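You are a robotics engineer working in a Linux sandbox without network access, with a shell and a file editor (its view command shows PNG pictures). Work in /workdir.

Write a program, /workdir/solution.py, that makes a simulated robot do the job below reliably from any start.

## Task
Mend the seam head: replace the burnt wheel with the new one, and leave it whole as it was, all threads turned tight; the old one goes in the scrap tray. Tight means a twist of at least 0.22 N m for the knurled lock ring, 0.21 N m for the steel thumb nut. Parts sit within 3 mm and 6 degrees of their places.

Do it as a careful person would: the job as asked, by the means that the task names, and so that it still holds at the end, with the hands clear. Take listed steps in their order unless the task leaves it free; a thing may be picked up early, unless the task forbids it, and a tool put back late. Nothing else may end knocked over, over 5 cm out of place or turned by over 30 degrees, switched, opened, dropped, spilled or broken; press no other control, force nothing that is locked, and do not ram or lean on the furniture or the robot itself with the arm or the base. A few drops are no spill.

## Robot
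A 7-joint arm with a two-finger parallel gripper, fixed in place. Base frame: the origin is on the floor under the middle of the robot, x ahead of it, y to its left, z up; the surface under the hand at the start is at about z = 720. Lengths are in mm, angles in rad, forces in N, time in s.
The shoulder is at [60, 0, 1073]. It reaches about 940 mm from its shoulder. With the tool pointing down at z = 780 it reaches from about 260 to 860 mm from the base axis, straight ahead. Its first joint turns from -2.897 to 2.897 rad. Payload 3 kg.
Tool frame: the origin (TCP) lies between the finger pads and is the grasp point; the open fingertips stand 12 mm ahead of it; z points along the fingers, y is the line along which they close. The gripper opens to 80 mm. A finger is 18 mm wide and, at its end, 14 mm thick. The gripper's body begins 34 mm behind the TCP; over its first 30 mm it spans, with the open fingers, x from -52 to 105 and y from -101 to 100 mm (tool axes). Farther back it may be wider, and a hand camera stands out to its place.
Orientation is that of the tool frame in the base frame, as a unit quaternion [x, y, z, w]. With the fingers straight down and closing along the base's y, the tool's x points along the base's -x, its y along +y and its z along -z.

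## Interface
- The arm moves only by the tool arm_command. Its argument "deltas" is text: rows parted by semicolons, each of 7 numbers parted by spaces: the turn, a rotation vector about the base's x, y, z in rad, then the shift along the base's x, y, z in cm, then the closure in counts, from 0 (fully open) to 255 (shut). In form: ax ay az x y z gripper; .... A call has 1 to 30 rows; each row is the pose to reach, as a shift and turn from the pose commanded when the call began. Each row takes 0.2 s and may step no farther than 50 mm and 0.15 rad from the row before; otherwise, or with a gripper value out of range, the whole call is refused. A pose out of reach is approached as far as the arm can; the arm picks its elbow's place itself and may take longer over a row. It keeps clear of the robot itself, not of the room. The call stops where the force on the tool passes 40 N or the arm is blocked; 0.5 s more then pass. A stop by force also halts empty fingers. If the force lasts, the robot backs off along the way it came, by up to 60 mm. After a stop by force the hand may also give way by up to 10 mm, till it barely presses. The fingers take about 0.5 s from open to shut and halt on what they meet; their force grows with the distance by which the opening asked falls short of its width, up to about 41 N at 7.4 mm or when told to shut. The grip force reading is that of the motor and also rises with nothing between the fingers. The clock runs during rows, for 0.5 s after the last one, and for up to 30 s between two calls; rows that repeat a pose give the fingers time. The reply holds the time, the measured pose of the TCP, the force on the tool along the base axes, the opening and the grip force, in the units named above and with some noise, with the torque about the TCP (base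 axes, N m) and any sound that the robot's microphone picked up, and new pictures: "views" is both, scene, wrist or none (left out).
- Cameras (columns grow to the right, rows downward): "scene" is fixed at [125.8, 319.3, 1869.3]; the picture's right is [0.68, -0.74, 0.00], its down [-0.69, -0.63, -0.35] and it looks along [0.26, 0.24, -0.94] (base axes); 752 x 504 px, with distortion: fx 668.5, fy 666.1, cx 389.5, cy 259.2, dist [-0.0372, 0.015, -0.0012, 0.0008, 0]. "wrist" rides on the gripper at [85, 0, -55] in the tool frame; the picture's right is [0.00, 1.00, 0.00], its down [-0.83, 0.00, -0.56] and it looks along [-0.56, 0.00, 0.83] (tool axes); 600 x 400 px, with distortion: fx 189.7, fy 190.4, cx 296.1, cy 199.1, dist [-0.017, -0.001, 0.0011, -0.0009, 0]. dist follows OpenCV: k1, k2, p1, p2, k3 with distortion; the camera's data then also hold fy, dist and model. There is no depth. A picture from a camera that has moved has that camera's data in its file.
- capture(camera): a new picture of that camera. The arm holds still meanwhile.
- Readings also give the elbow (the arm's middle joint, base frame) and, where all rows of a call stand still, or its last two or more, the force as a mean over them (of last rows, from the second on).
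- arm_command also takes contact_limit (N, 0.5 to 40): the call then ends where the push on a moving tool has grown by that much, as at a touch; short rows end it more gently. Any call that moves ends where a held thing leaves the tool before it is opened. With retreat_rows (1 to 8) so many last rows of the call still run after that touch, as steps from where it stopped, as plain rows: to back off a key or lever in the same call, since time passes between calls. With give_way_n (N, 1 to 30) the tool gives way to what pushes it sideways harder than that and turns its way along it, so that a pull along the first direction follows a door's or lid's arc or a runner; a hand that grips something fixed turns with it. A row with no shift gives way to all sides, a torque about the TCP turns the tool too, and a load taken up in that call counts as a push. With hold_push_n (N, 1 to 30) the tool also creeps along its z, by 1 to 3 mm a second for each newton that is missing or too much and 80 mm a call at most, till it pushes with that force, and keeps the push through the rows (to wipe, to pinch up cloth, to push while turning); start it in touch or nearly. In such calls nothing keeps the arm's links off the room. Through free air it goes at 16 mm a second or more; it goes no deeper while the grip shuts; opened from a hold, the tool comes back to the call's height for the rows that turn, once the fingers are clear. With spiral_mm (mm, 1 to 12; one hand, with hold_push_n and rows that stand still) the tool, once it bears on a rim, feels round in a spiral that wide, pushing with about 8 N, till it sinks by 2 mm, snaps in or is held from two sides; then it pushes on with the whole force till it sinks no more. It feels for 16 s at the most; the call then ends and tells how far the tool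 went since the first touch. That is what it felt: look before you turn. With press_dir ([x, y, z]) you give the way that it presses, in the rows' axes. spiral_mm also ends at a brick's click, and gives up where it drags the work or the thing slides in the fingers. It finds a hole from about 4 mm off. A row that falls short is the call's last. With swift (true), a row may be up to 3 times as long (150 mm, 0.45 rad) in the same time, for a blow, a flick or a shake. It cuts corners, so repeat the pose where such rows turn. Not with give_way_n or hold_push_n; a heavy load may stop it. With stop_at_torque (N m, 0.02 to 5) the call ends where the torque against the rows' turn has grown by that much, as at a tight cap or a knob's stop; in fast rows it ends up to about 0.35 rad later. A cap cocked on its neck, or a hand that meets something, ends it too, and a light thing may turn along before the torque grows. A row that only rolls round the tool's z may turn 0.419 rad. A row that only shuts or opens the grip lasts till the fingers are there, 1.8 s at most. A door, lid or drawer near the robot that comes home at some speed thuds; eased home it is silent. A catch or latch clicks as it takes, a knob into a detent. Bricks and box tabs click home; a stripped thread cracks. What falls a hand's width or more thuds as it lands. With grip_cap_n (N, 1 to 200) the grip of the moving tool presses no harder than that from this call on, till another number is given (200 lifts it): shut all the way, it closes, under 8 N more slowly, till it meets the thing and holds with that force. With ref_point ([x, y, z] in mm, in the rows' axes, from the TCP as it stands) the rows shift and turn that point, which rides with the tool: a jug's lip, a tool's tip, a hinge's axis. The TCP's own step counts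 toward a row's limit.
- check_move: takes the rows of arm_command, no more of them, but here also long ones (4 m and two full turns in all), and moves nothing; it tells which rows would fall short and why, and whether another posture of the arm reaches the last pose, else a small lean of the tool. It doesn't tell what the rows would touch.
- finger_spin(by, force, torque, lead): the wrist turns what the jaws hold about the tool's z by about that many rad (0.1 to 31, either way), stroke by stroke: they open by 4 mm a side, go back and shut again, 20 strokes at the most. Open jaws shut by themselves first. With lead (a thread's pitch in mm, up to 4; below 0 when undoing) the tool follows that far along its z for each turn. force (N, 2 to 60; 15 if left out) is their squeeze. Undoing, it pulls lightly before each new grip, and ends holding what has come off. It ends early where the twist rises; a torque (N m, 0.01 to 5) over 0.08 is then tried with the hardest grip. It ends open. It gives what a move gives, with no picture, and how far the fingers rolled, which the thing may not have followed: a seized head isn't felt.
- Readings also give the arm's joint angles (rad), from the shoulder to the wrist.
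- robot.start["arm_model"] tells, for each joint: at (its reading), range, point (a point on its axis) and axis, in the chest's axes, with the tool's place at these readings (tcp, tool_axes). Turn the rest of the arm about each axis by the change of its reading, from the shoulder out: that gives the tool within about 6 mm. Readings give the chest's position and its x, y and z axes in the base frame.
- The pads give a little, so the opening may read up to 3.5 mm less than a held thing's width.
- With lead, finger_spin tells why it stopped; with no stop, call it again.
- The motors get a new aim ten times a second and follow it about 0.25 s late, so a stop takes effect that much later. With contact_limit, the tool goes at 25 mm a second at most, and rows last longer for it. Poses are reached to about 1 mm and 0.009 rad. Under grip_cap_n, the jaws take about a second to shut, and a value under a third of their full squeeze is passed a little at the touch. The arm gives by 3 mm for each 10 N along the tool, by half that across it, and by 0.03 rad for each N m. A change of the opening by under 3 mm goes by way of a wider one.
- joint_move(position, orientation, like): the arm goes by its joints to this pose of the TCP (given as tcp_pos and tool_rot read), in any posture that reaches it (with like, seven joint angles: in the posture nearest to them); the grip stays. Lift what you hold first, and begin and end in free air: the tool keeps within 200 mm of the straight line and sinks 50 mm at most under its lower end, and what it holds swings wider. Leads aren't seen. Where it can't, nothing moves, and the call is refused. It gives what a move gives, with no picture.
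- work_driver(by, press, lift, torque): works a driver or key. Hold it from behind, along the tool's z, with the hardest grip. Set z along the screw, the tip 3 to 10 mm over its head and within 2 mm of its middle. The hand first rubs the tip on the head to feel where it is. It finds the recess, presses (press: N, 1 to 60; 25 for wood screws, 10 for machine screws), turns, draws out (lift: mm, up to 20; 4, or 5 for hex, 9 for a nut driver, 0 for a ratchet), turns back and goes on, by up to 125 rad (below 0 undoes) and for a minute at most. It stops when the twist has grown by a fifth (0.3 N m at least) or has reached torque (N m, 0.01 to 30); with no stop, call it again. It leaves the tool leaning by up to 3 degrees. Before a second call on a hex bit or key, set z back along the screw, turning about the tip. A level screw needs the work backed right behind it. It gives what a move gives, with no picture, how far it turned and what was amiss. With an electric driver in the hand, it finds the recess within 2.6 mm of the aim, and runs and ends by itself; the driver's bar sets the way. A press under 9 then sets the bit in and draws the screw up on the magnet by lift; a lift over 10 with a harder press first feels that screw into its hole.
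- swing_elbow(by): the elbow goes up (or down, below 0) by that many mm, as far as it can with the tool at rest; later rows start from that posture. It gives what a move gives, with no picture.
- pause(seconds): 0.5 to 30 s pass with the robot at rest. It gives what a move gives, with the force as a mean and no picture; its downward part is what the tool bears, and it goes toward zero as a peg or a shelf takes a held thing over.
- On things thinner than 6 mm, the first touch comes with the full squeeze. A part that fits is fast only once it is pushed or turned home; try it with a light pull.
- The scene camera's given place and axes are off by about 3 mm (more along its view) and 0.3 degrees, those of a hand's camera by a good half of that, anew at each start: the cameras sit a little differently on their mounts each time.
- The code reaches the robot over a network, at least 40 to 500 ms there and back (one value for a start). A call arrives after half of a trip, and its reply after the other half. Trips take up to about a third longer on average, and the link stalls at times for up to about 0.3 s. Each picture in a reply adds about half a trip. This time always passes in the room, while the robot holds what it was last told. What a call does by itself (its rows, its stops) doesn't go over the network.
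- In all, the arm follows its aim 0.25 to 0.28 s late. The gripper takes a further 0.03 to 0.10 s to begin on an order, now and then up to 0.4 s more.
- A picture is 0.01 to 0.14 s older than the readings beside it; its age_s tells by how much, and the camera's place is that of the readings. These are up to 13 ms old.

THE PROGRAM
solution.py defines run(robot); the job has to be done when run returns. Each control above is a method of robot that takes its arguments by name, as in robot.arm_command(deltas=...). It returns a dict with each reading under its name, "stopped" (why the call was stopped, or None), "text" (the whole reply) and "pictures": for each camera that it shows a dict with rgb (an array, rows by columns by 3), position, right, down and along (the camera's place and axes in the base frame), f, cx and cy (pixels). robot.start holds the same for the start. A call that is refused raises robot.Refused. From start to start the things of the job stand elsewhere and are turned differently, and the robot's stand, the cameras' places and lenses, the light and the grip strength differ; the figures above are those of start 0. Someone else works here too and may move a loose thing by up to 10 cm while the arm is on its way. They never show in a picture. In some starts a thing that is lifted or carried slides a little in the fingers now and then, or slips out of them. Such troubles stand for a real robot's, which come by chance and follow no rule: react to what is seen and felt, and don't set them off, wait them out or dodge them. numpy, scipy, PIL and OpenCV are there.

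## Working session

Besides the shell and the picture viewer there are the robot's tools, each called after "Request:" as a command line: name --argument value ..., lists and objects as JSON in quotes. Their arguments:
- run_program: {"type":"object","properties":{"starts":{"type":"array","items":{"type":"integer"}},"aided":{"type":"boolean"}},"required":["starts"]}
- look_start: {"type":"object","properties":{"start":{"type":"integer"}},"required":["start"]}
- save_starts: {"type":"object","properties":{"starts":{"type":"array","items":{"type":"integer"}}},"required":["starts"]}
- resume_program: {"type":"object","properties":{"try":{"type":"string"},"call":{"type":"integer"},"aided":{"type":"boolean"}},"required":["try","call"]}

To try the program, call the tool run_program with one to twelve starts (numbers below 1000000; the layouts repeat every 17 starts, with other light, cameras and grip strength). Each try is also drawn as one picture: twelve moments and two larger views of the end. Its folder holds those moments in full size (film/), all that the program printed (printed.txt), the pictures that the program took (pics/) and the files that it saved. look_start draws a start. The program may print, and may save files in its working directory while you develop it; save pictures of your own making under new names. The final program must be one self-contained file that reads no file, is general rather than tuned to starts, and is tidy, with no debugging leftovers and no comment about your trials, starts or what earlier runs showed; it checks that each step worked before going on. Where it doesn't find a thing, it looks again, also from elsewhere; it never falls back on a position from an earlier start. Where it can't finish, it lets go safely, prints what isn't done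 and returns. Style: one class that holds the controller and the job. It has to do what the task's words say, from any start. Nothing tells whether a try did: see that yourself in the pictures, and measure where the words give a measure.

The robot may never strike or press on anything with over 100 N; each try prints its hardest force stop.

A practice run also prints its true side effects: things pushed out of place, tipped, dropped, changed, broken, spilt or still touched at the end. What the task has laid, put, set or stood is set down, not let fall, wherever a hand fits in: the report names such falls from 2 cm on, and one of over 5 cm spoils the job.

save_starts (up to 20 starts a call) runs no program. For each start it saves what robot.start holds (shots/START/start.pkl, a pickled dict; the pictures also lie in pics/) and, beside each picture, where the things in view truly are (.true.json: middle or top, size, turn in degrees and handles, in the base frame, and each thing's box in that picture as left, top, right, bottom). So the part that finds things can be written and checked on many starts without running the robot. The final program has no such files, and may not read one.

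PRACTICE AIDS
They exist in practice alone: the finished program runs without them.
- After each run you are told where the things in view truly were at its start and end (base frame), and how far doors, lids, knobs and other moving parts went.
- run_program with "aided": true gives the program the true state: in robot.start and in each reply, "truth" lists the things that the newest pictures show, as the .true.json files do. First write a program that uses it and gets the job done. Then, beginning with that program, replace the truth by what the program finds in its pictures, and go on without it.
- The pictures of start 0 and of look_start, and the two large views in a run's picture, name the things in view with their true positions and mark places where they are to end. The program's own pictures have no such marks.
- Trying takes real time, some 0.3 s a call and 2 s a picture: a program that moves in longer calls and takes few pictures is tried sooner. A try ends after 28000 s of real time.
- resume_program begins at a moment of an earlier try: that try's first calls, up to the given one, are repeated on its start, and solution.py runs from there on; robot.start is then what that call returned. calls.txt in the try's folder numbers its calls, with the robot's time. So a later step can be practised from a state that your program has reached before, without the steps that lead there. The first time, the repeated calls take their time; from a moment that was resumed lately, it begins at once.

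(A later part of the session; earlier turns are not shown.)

View /workdir/pics/grid0.png

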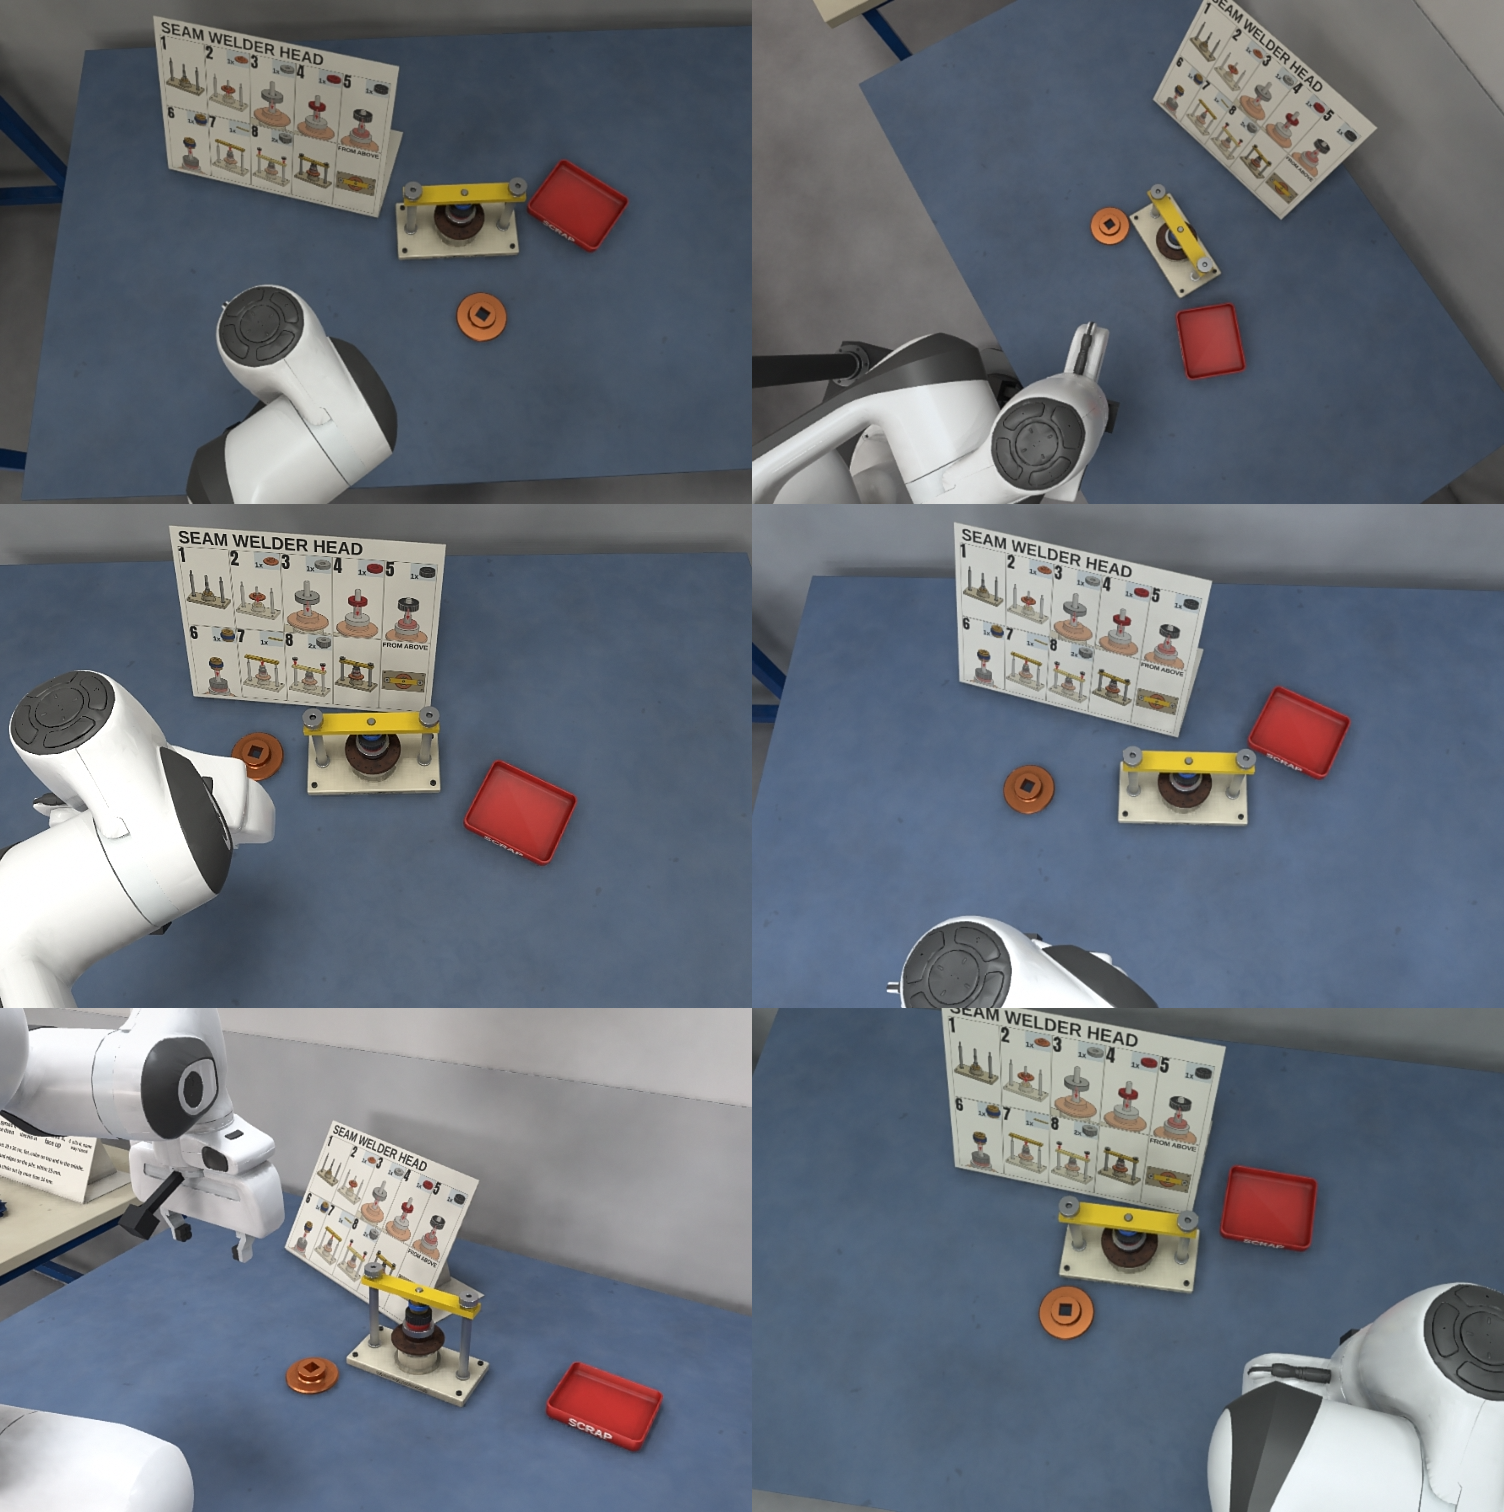

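View /workdir/pics/grid1.png

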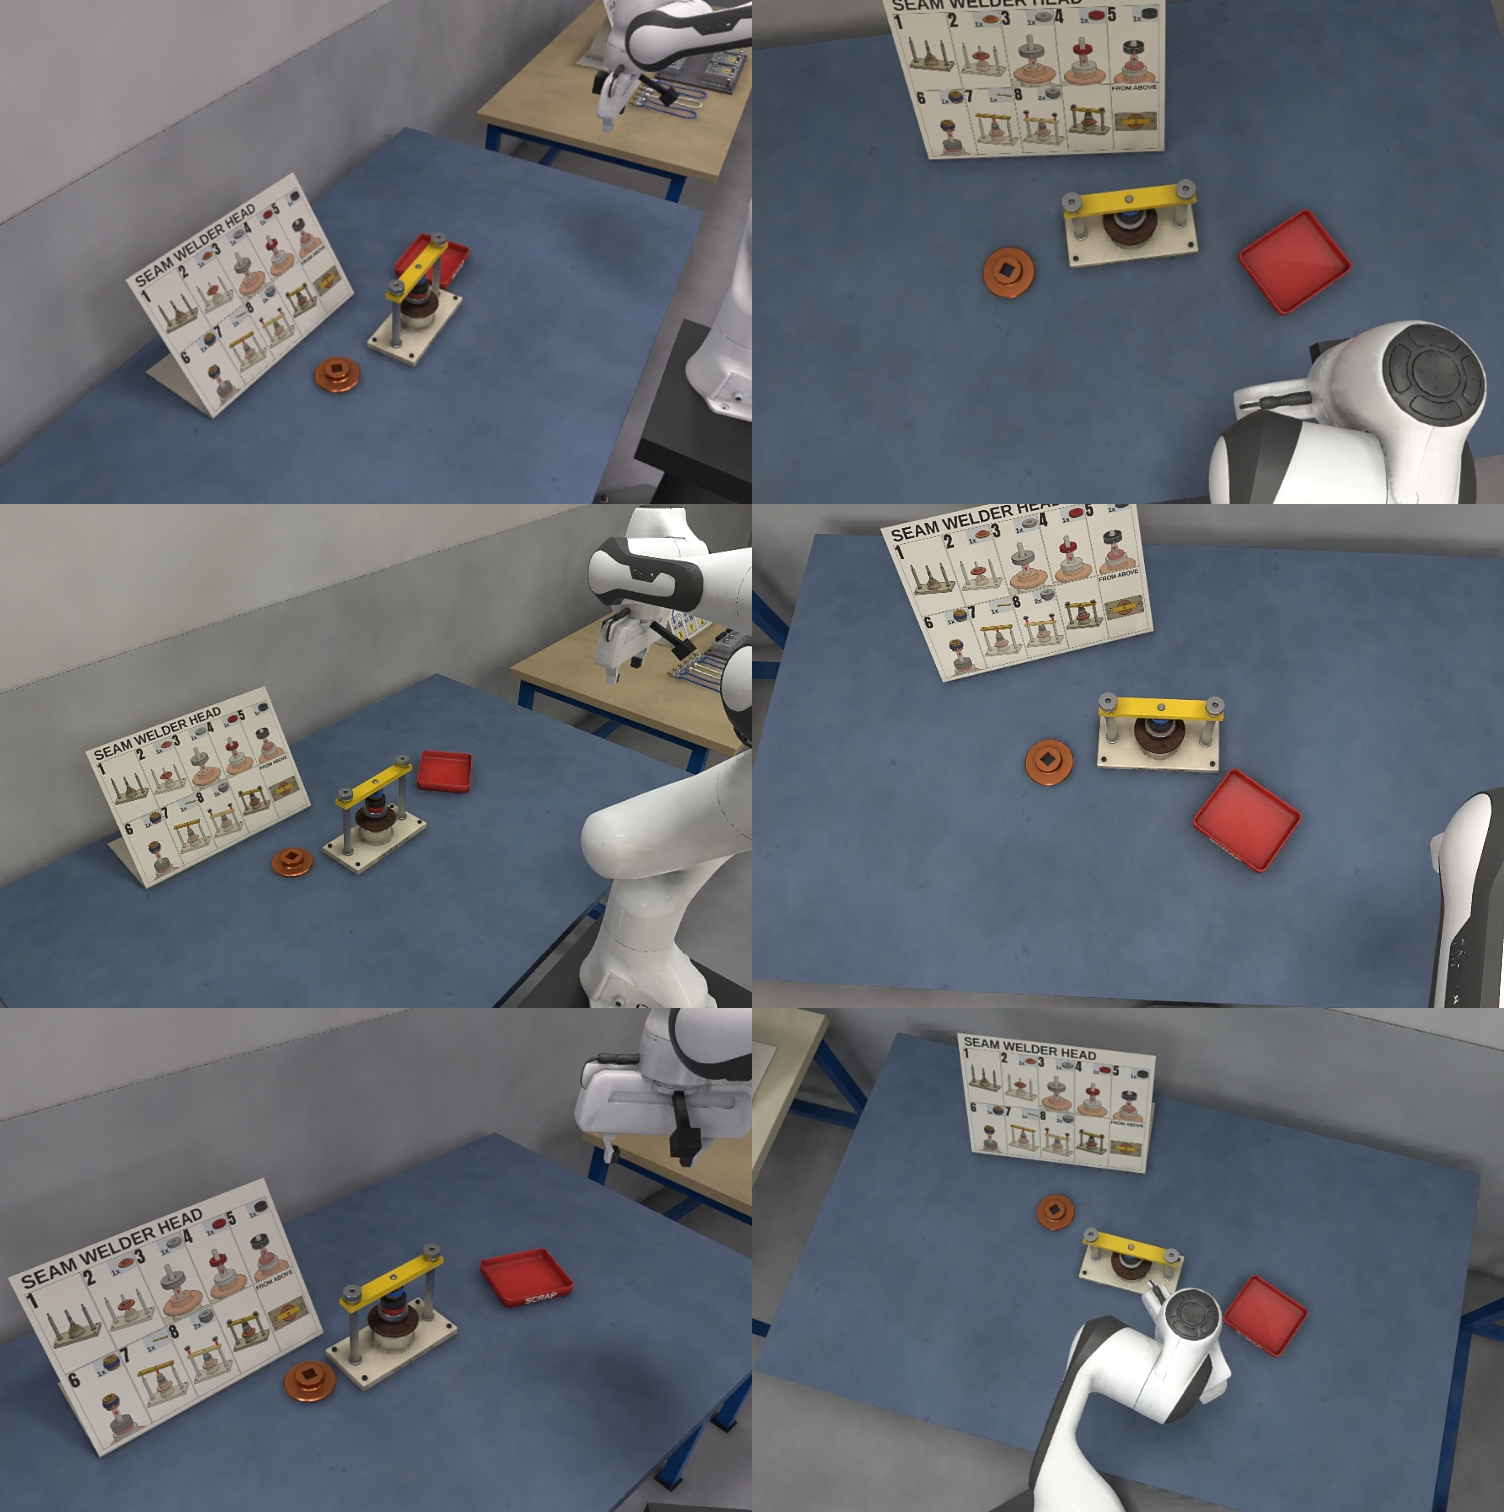

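View /workdir/pics/grid2.png

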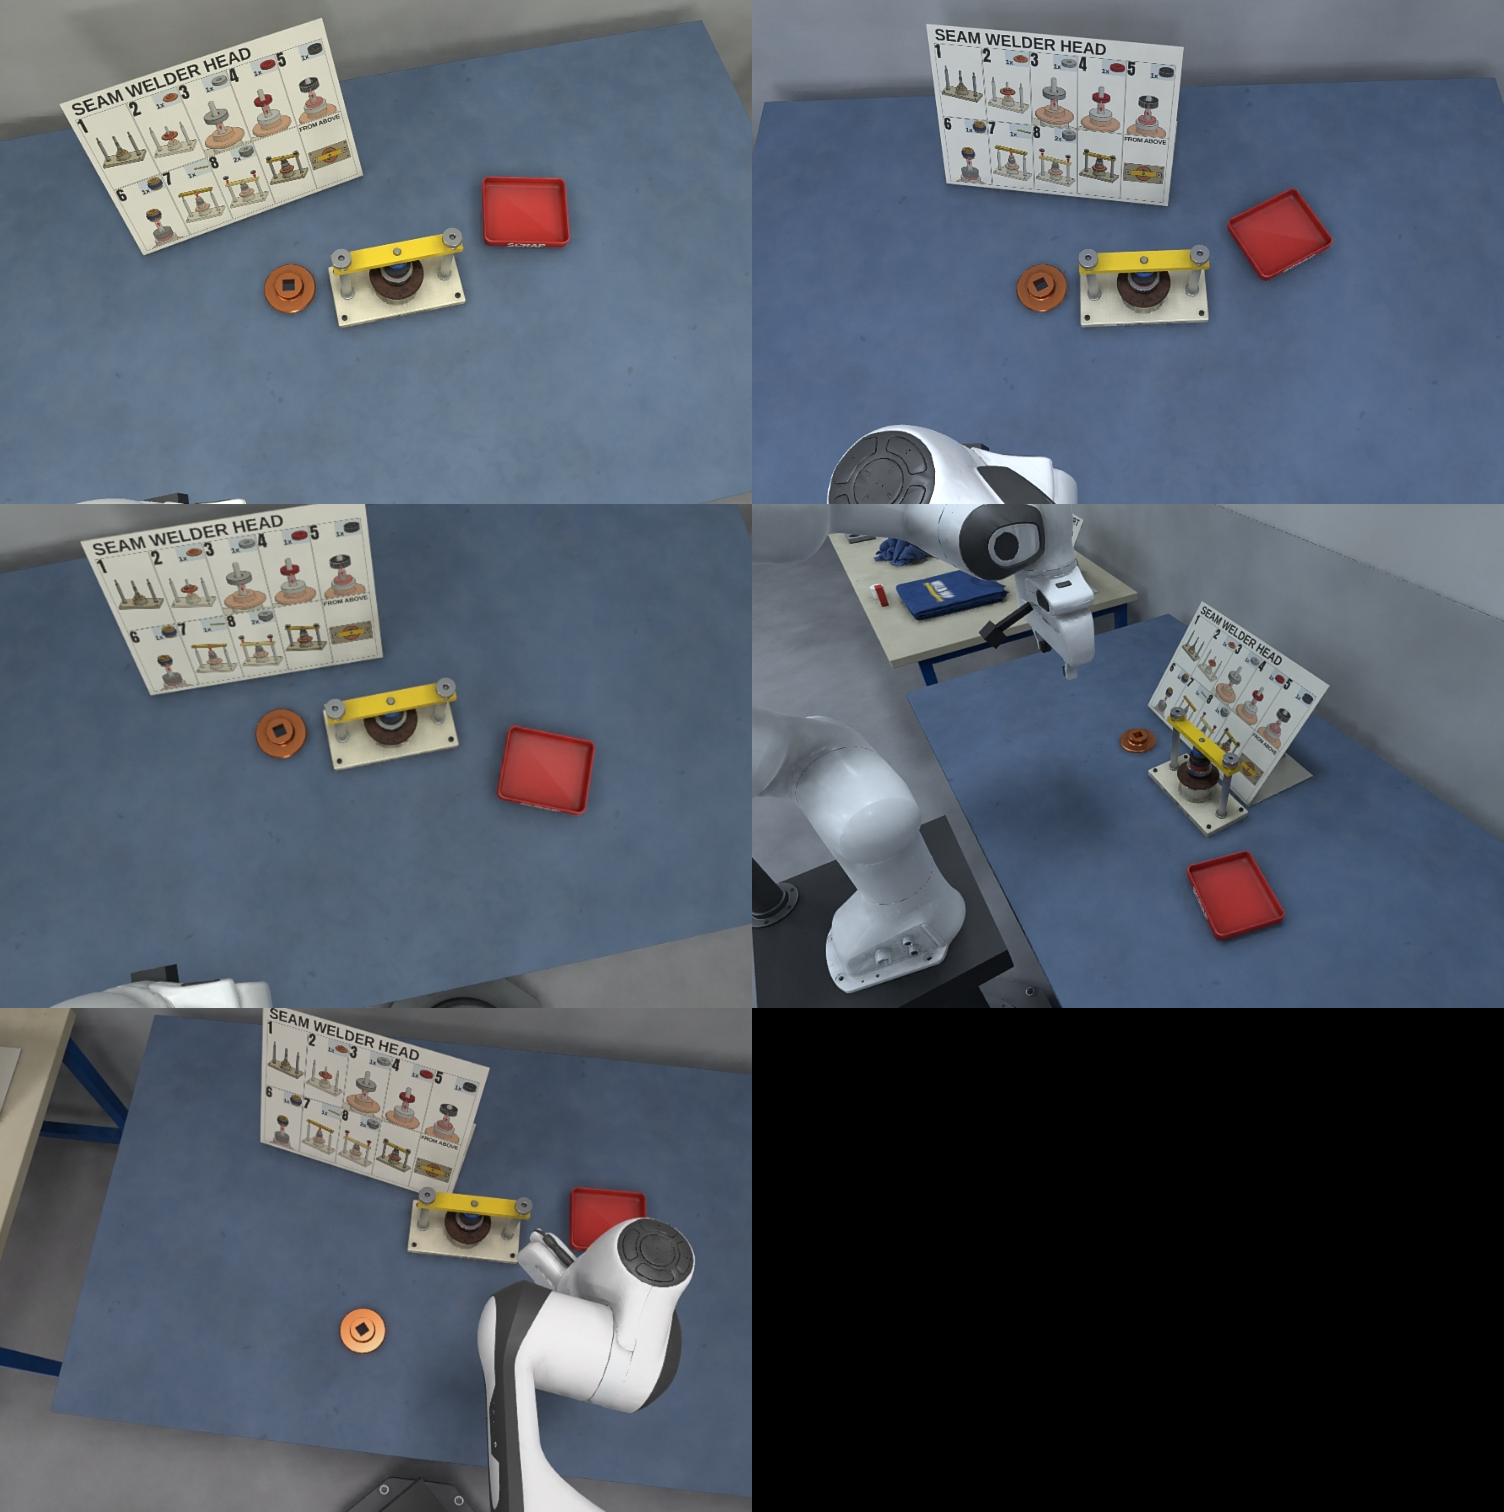

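```bash
cd /workdir; cat > base.py <<'EOF'
import numpy as np, cv2, pickle
from scipy.spatial.transform import Rotation as Rot

def down(yaw, pitch=0.0):
    """tool pointing down, camera on the -heading side; pitch>0 tips the fingers toward heading"""
    return Rot.from_euler('z', yaw) * Rot.from_euler('y', -pitch) * Rot.from_quat([0,1,0,0])

class Base:
    def __init__(s, robot):
        s.r = robot; s.last = robot.start
        s.p = np.array(s.last['tcp_pos'], float); s.R = Rot.from_quat(s.last['tool_rot'])
        s.g = 0 if s.last['gripper_width']>78 else 255
        s.n = 0
    def show(s, tag, full=False):
        l = s.last
        if full: print(tag, l['text'])
        else: print(tag, 't', l['clock'], 'p', l['tcp_pos'], 'e', np.round((Rot.from_quat(l['tool_rot'])*Rot.from_quat([0,1,0,0]).inv()).as_euler('ZYX',degrees=True),1), 'F', l['contact_force'], 'T', l['torque'], 'w', l['gripper_width'], 'ff', l['finger_force'], 'stop', l['stopped'])
    def rows(s, poses, **kw):
        txt = []
        for p, R, g in poses:
            rv = (R * s.R.inv()).as_rotvec(); d = (np.array(p) - s.p) / 10
            txt.append(' '.join('%.5f' % v for v in [*rv, *d]) + ' %d' % g)
        s.last = s.r.arm_command(deltas='; '.join(txt), **kw)
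        s.g = poses[-1][2]
        if s.last['stopped']: s.sync()
        else: s.p, s.R = np.array(poses[-1][0], float), poses[-1][1]
        return s.last
    def sync(s):
        s.p = np.array(s.last['tcp_pos'], float); s.R = Rot.from_quat(s.last['tool_rot'])
    def go(s, p=None, R=None, g=None, step=40, astep=0.13, **kw):
        p = s.p if p is None else np.array(p, float); R = s.R if R is None else R; g = s.g if g is None else g
        rv = (R * s.R.inv()).as_rotvec()
        n = int(max(1, np.ceil(np.linalg.norm(p - s.p) / step), np.ceil(np.linalg.norm(rv) / astep)))
        P = [(s.p + (p - s.p) * k / n, Rot.from_rotvec(rv * k / n) * s.R, g) for k in range(1, n + 1)]
        for i in range(0, n, 20):
            s.rows(P[i:i + 20], **kw)
            if s.last['stopped']: break
        return s.last
    def width(s, w): return int(round(np.clip((80 - w) / 80 * 255, 0, 255)))
    def snap(s, name, cam='wrist'):
        r = s.r.capture(camera=cam)
        pic = r['pictures'][cam]
        pickle.dump(dict(pic=pic, tcp=s.last['tcp_pos'], rot=s.last['tool_rot'], truth=r.get('truth')), open(f'{name}.pkl', 'wb'))
        cv2.imwrite(f'{name}.png', pic['rgb'][:, :, ::-1])
        return r
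EOF
cat > exp1.py <<'EOF'
def run(robot):
    b = Base(robot)
    H = np.array([700, 50, 0.])
    b.go([500,50,1050], down(0)); b.show('a',True)
    b.go([700,50,1000], down(0)); b.show('b'); r=b.snap('top1000'); print(r['text']); print(r.keys())
    b.go([700,50,930], down(0)); b.show('b'); b.snap('top930')
    b.go([700,135,930], down(0)); b.show('b'); b.snap('nut930')
    b.go([760,135,935], down(0,-0.5)); b.show('b'); b.snap('nut930b')
    b.go([600,50,960], down(0,0.3)); b.show('b')
    b.go([600,50,900], down(0,0.5)); b.show('b'); b.snap('side1')
    b.go([620,50,900], down(0,0.7)); b.show('b'); b.snap('side2'); b.snap('side2s','scene')
    b.go([600,50,1020], down(0,0.5))
    b.go([780,260,1000], down(0,0.4)); b.show('c'); b.snap('card1')
    b.go([780,140,1010], down(0,0.4)); b.show('c'); b.snap('card2')
    b.go([651,264,1000], down(0,0.0)); b.show('c')
    b.go([651,284,800], down(0,0.0)); b.show('c'); b.snap('wheel')
    b.go([551,284,1000], down(0,0.0)); b.show('c')
EOF
cat base.py exp1.py > solution.py
```

```text
(no output)
```

Request:
run_program --starts '[7]' --aided true

```text
start 7: the program ran to its end; ended at 25 s after 24 calls; force stops 0; side effects: none; picture: runs/002_start7/film.png
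truly, at the start (base frame, mm): new wheel middle [651.0, 264.0, 731.0], turned 147.0 degrees; clamp flange middle [700.0, 50.0, 808.0], turned -90.0 degrees; fibre washer middle [700.0, 50.0, 818.0], turned -90.0 degrees; water swivel middle [700.0, 50.0, 854.0], turned -90.0 degrees; bearing bridge middle [700.0, 50.0, 873.0], turned -90.0 degrees; knurled lock ring middle [700.0, 50.0, 831.0], turned -90.0 degrees; steel thumb nut middle [700.0, 135.0, 888.0], turned -90.0 degrees; steel thumb nut middle [700.0, -35.0, 888.0], turned -90.0 degrees; burnt wheel middle [700.0, 50.0, 791.0], turned -90.0 degrees; scrap tray top [606.0, -218.0, 724.0], turned -63.0 degrees
truly, at the end (base frame, mm): new wheel middle [651.0, 264.0, 731.0], turned 147.0 degrees; clamp flange middle [700.0, 50.0, 808.0], turned -90.0 degrees; fibre washer middle [700.0, 50.0, 818.0], turned -90.0 degrees; water swivel middle [700.0, 50.0, 854.0], turned -90.0 degrees; bearing bridge middle [700.0, 50.0, 873.0], turned -90.0 degrees; knurled lock ring middle [700.0, 50.0, 831.0], turned -90.0 degrees; steel thumb nut middle [700.0, 135.0, 888.0], turned -90.0 degrees; steel thumb nut middle [700.0, -35.0, 888.0], turned -90.0 degrees; burnt wheel middle [700.0, 50.0, 791.0], turned -90.0 degrees; scrap tray top [606.0, -218.0, 724.0], turned -63.0 degrees
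a clock: 1.9
tcp_pos: [501.3, 49.9, 1050.5]
tool_rot: [0.0, 1.0, -0.001, -0.001]
contact_force: [0.4, 0.1, 0.0]
torque: [0.01, -0.01, -0.01]
gripper_width: 79.9
finger_force: 0.0
joint angles: [-0.051, -0.29, 0.157, 2.436, 0.052, 0.993, 0.072]
elbow: [48.2, 12.8, 1397.9]
joints allow a turn about the tool's z of: [2.094, -3.84]
chest position: [0.2, -0.1, 1073.0]
chest axes: [[1.0, 0.0001, 0.0], [-0.0001, 1.0, 0.0], [0.0, 0.0, 1.0]]
b t 3.7 p [701.6, 49.4, 1001.2] e [0.  0.2 0. ] F [-0.3, 0.7, -0.3] T [-0.02, -0.02, 0.01] w 79.9 ff 0.1 stop None
taken
dict_keys(['stopped', 'text', 'taken', 'truth', 'pictures'])
b t 4.8 p [700.9, 49.7, 930.7] e [0. 0. 0.] F [0.1, 0.6, 0.0] T [0.02, 0.0, -0.03] w 79.9 ff 0.2 stop None
b t 6.1 p [700.1, 134.6, 930.4] e [-0.   0.1 -0.2] F [0.1, 0.2, -0.4] T [0.03, 0.05, 0.01] w 79.9 ff 0.1 stop None
b t 7.9 p [752.9, 134.6, 933.9] e [ 0.  25.5  0. ] F [0.0, 0.6, -1.1] T [0.01, 0.02, 0.02] w 79.9 ff 0.0 stop None
b t 10.7 p [591.7, 49.9, 959.5] e [  0.  -20.5  -0.2] F [1.6, 0.3, -0.3] T [-0.01, 0.0, -0.02] w 79.9 ff 0.0 stop None
b t 12.1 p [592.1, 50.8, 900.0] e [ -0.1 -31.7   0. ] F [-0.5, 0.7, -0.1] T [-0.02, 0.0, 0.01] w 79.9 ff 0.0 stop None
b t 13.2 p [611.8, 50.8, 900.3] e [ -0.2 -43.2   0.4] F [0.1, -0.1, -0.9] T [0.02, 0.01, 0.04] w 79.9 ff 0.0 stop None
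c t 17.1 p [773.0, 259.1, 998.9] e [ -0.2 -26.    0.1] F [-0.4, -0.2, 1.0] T [0.02, 0.02, 0.03] w 79.9 ff 0.0 stop None
c t 18.6 p [772.3, 140.7, 1008.9] e [ -0.1 -26.3   0.2] F [-0.4, 0.2, -0.4] T [-0.02, 0.02, -0.01] w 79.9 ff 0.1 stop None
c t 20.2 p [641.4, 263.3, 998.4] e [ 0.1 -3.4 -0. ] F [-0.9, 1.0, -0.1] T [-0.01, -0.01, -0.02] w 79.9 ff 0.1 stop None
c t 22.0 p [644.6, 282.5, 800.3] e [ 0.  -3.1  0. ] F [0.4, 0.1, 1.0] T [-0.03, 0.0, -0.03] w 79.9 ff 0.1 stop None
c t 24.6 p [542.3, 283.8, 999.3] e [ 0.  -3.2  0. ] F [-0.5, -0.1, 1.2] T [0.04, 0.01, 0.0] w 79.9 ff 0.0 stop None
```

```bash
cd /workdir; ls runs/ runs/002_start7 runs/002_start7/*/; cut -c1-250 runs/002_start7/calls.txt | head -30
cat > mont.py <<'EOF'
import sys,cv2,numpy as np
# usage: mont.py out cols scale [crop x0,y0,x1,y1|-] files...
out,cols,sc,crop=sys.argv[1],int(sys.argv[2]),float(sys.argv[3]),sys.argv[4]
ims=[]
for f in sys.argv[5:]:
    im=cv2.imread(f)
    if crop!='-':
        a,b,c,d=map(int,crop.split(',')); im=im[b:d,a:c]
    im=cv2.resize(im,None,fx=sc,fy=sc,interpolation=cv2.INTER_CUBIC if sc>=1 else cv2.INTER_AREA)
    cv2.putText(im,f.split('/')[-1][:-4],(4,14),0,0.5,(0,255,0),1)
    ims.append(im)
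h=max(i.shape[0] for i in ims);w=max(i.shape[1] for i in ims)
ims=[np.pad(i,((0,h-i.shape[0]),(0,w-i.shape[1]),(0,0))) for i in ims]
while len(ims)%cols: ims.append(np.zeros_like(ims[0]))
cv2.imwrite(out,np.vstack([np.hstack(ims[i:i+cols]) for i in range(0,len(ims),cols)]))
EOF
```

```text
runs/:
002_start7

runs/002_start7:
calls.txt
card1.pkl
card1.png
card2.pkl
card2.png
film
film.png
nut930.pkl
nut930.png
nut930b.pkl
nut930b.png
pics
printed.txt
side1.pkl
side1.png
side2.pkl
side2.png
side2s.pkl
side2s.png
solution.py
top1000.pkl
top1000.png
top930.pkl
top930.png
wheel.pkl
wheel.png

runs/002_start7/film/:
00_0s.png
01_6s.png
02_6s.png
03_12s.png
04_12s.png
05_13s.png
06_13s.png
07_19s.png
08_19s.png
09_25s.png
10_25s.png
11_25s.png

runs/002_start7/pics/:
000_scene.json
000_scene.png
000_wrist.json
000_wrist.png
003_wrist.json
003_wrist.png
005_wrist.json
005_wrist.png
008_wrist.json
008_wrist.png
010_wrist.json
010_wrist.png
014_wrist.json
014_wrist.png
016_wrist.json
016_wrist.png
017_scene.json
017_scene.png
020_wrist.json
020_wrist.png
023_wrist.json
023_wrist.png
026_wrist.json
026_wrist.png
1 1.9 s arm_command
2 3.7 s arm_command
3 3.8 s capture
4 4.8 s arm_command
5 4.8 s capture
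6 6.1 s arm_command
7 6.1 s capture
8 7.9 s arm_command
9 8.0 s capture
10 10.7 s arm_command
11 12.1 s arm_command
12 12.2 s capture
13 13.2 s arm_command
14 13.2 s capture
15 13.3 s capture
16 14.8 s arm_command
17 17.1 s arm_command
18 17.1 s capture
19 18.6 s arm_command
20 18.6 s capture
21 20.2 s arm_command
22 22.0 s arm_command
23 22.1 s capture
24 24.6 s arm_command
```

```bash
cd /workdir; d=runs/002_start7; python3 mont.py pics/m.png 2 1.5 - $d/{top1000,top930,nut930,nut930b,side1,side2,card1,wheel}.png
```

```text
(no output)
```

View /workdir/pics/m.png

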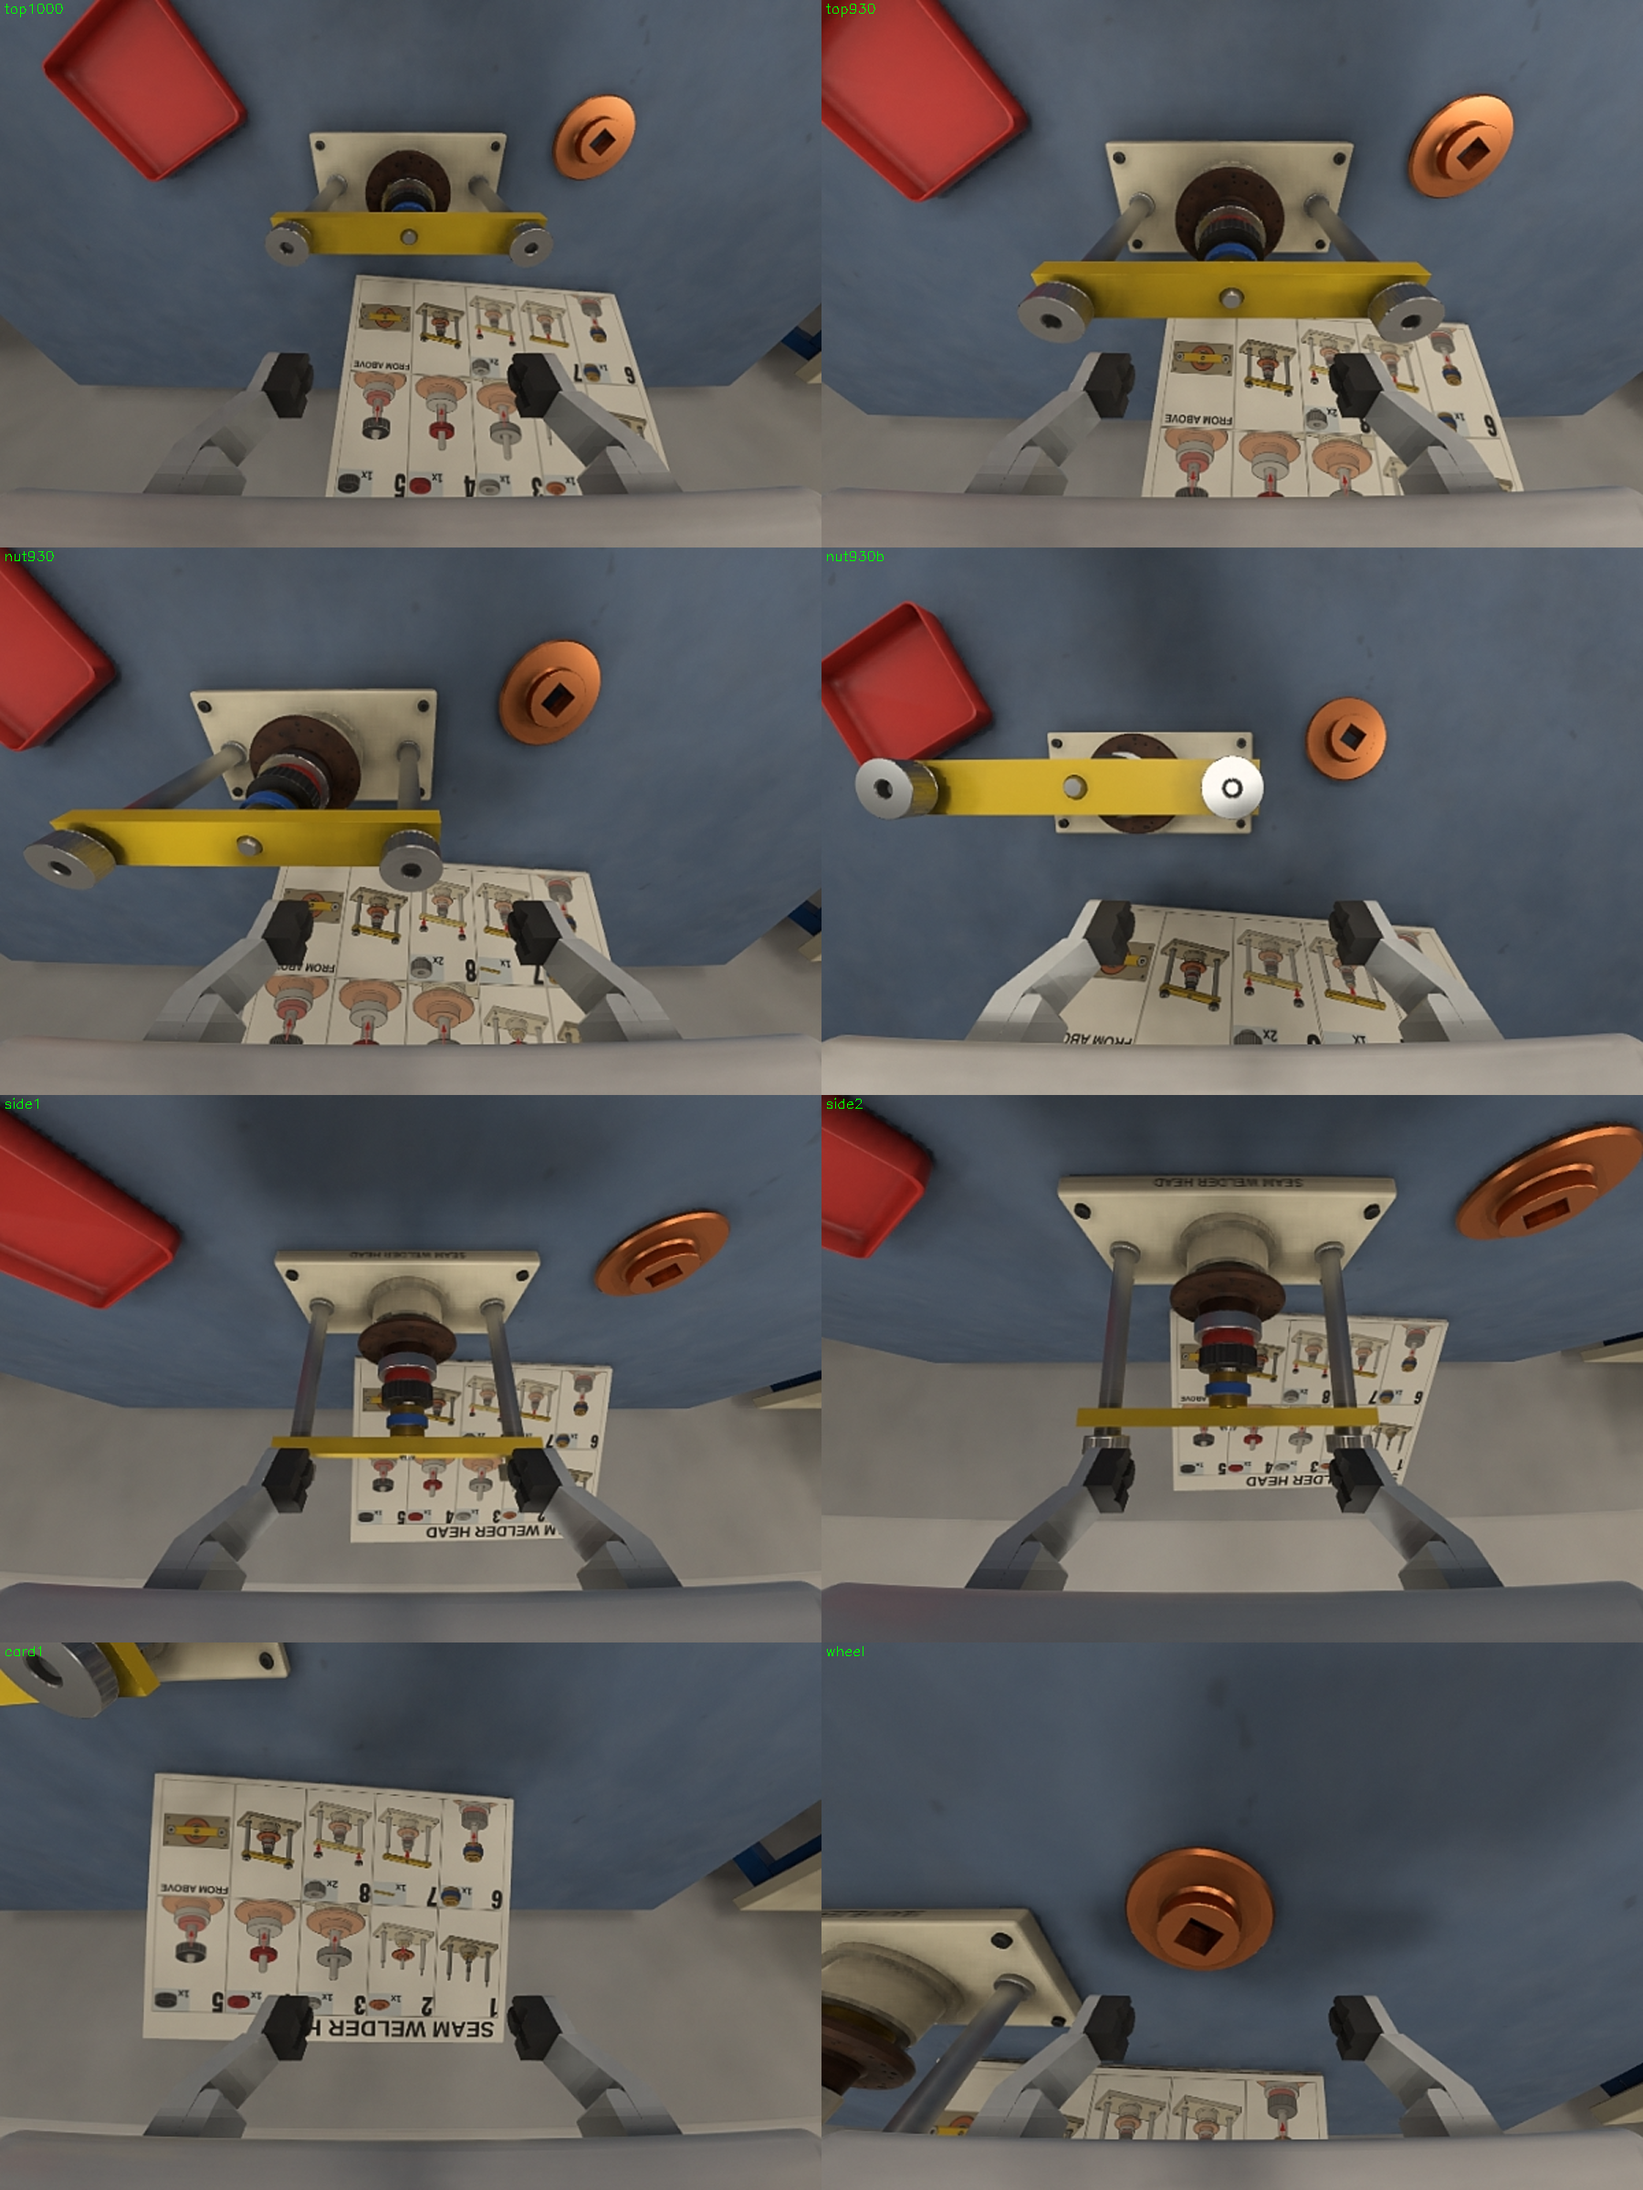

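```bash
cd /workdir; python3 -c "
import cv2,numpy as np
a=cv2.imread('runs/002_start7/side2.png')[50:270,165:430][::-1,::-1]
b=cv2.imread('shots/12/pics/000_scene.png')[10:260,55:370]
c=cv2.imread('shots/10/pics/000_scene.png')[165:455,0:330]
d=cv2.imread('runs/002_start7/card1.png')[90:295,100:380][::-1,::-1]
r=lambda x:cv2.resize(x,(900,720),interpolation=cv2.INTER_LANCZOS4)
cv2.imwrite('pics/m.png',np.vstack([np.hstack([r(a),r(b)]),np.hstack([r(c),r(d)])]))
"; grep -n -i "short\|reach" runs/002_start7/printed.txt | head
```

```text
(no output)
```

View /workdir/pics/m.png

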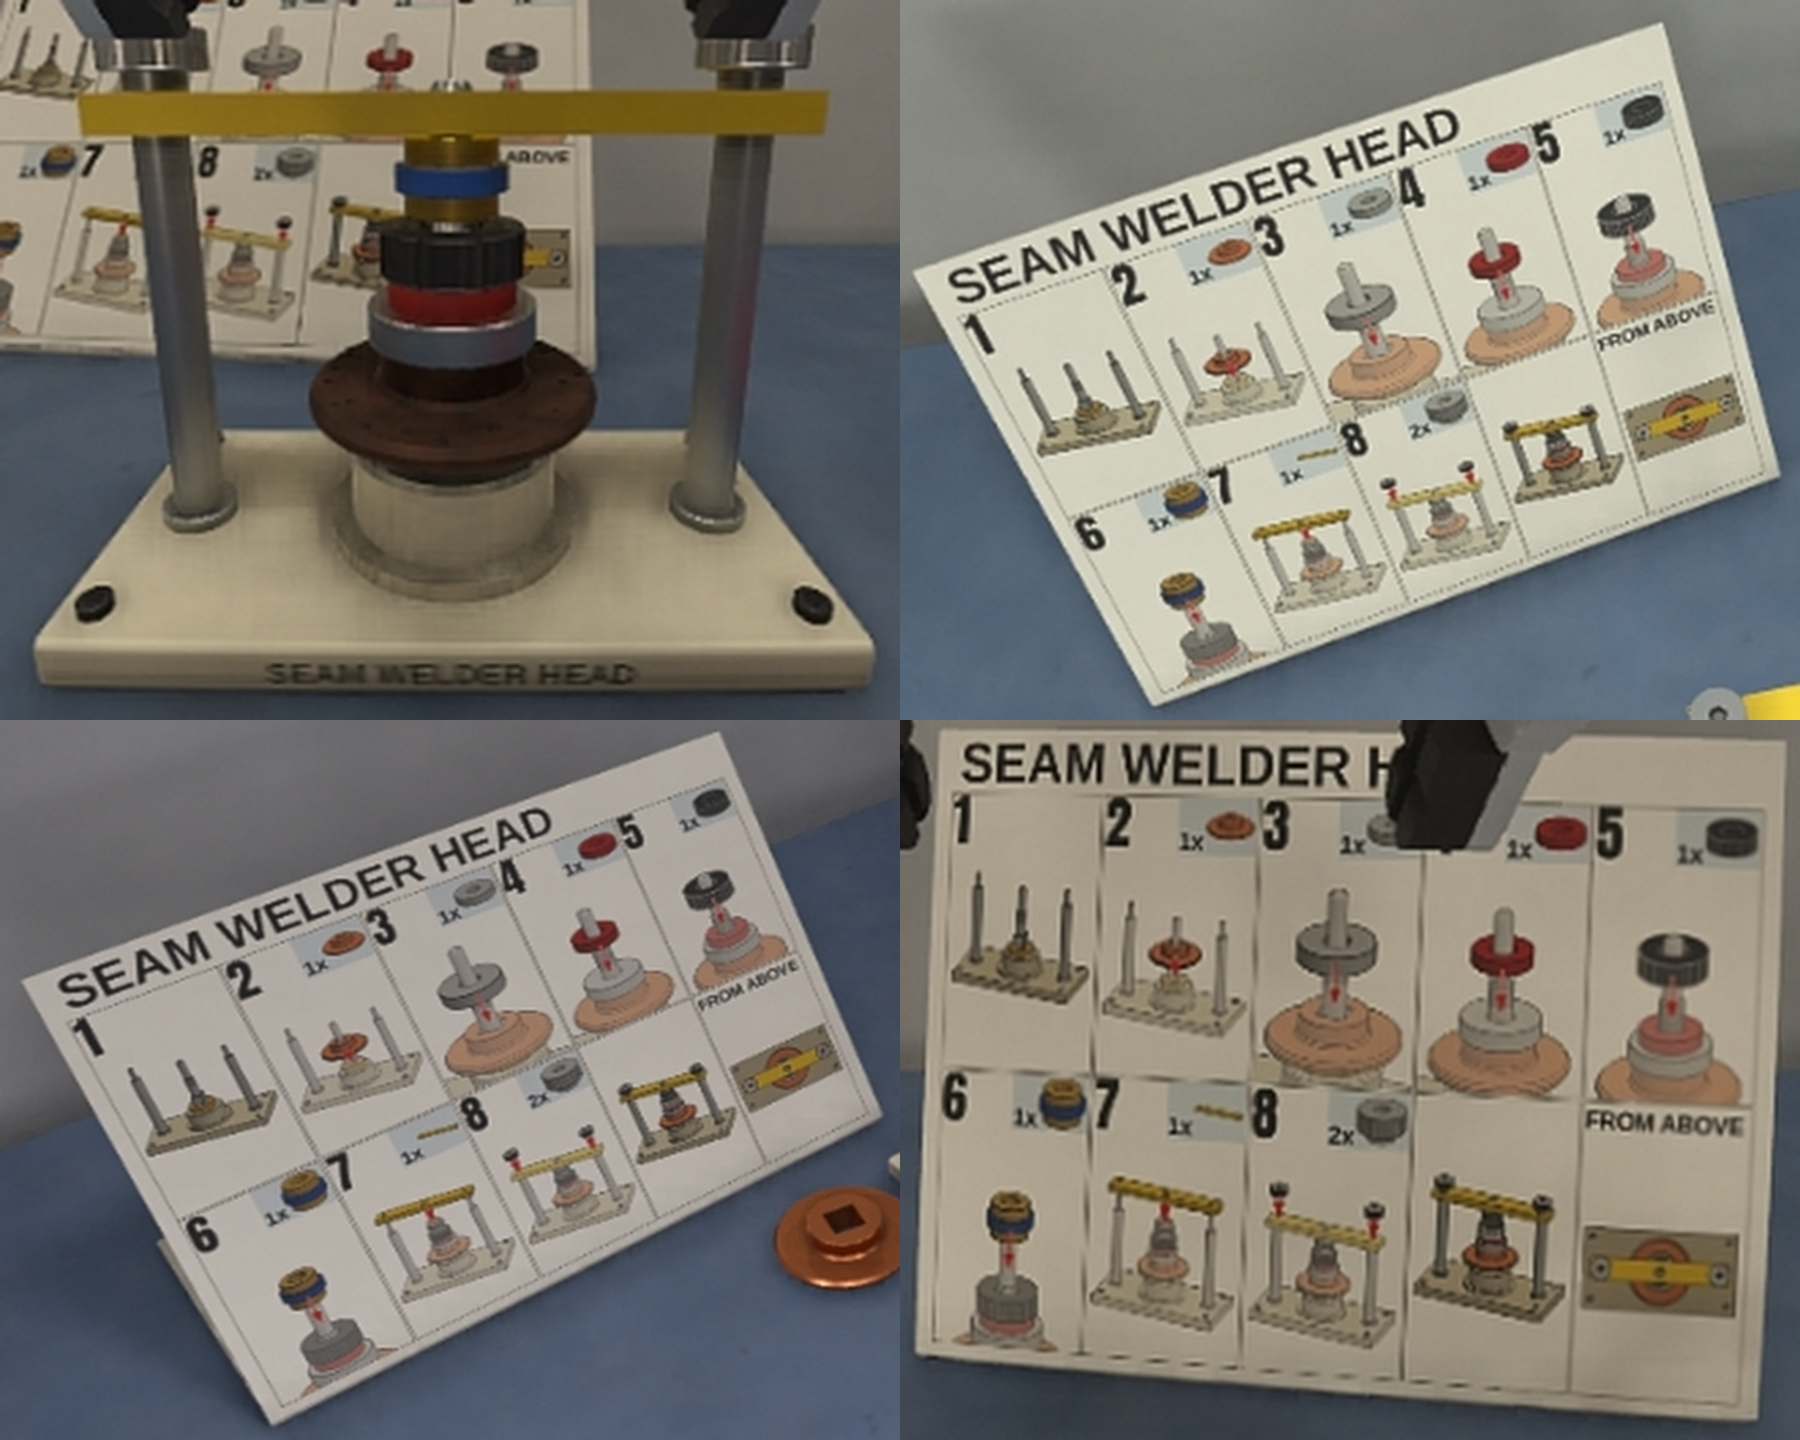

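```bash
cd /workdir; cat >> base.py <<'EOF'
    def extra(s):
        std=('clock','tcp_pos','tool_rot','contact_force','torque','gripper_width','finger_force','joint angles','elbow','chest position','chest axes','stopped','text','pictures','truth',"joints allow a turn about the tool's z of")
        return [l for l in s.last['text'].split('\n') if l.split(':')[0] not in std]
    def log(s, tag):
        s.show(tag)
        e = s.extra()
        if e: print('    ', e)
    def truth(s, *names, cam='scene'):
        r = s.r.capture(camera=cam)
        t = r['truth']
        if isinstance(t, dict): t = t.get('things', t)
        for x in t:
            if any(n in x['name'] for n in names): print('    T', x['name'], x.get('centre'), 'yaw', x.get('yaw'), 'tilt', x.get('tilt'), x.get('foot_top_z'))
        return t
    def spin(s, **kw):
        s.last = s.r.finger_spin(**kw); s.sync(); s.log('spin %s' % kw)
EOF
cat > exp2.py <<'EOF'
def run(robot):
    b = Base(robot)
    b.go([500,50,1050], down(0))
    b.go([700,135,930], down(0), b.width(50)); b.log('above')
    b.go([700,135,895]); b.log('at')
    b.go(g=255); b.log('grip')
    b.go(g=255); b.log('grip')
    b.truth('nut')
    for i in range(6):
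        b.spin(by=-6.28, force=40, lead=-1.5)
        b.truth('nut')
        if b.last['finger_force']>5: break
    b.snap('n1')
EOF
cat base.py exp2.py > solution.py
```

```text
(no output)
```

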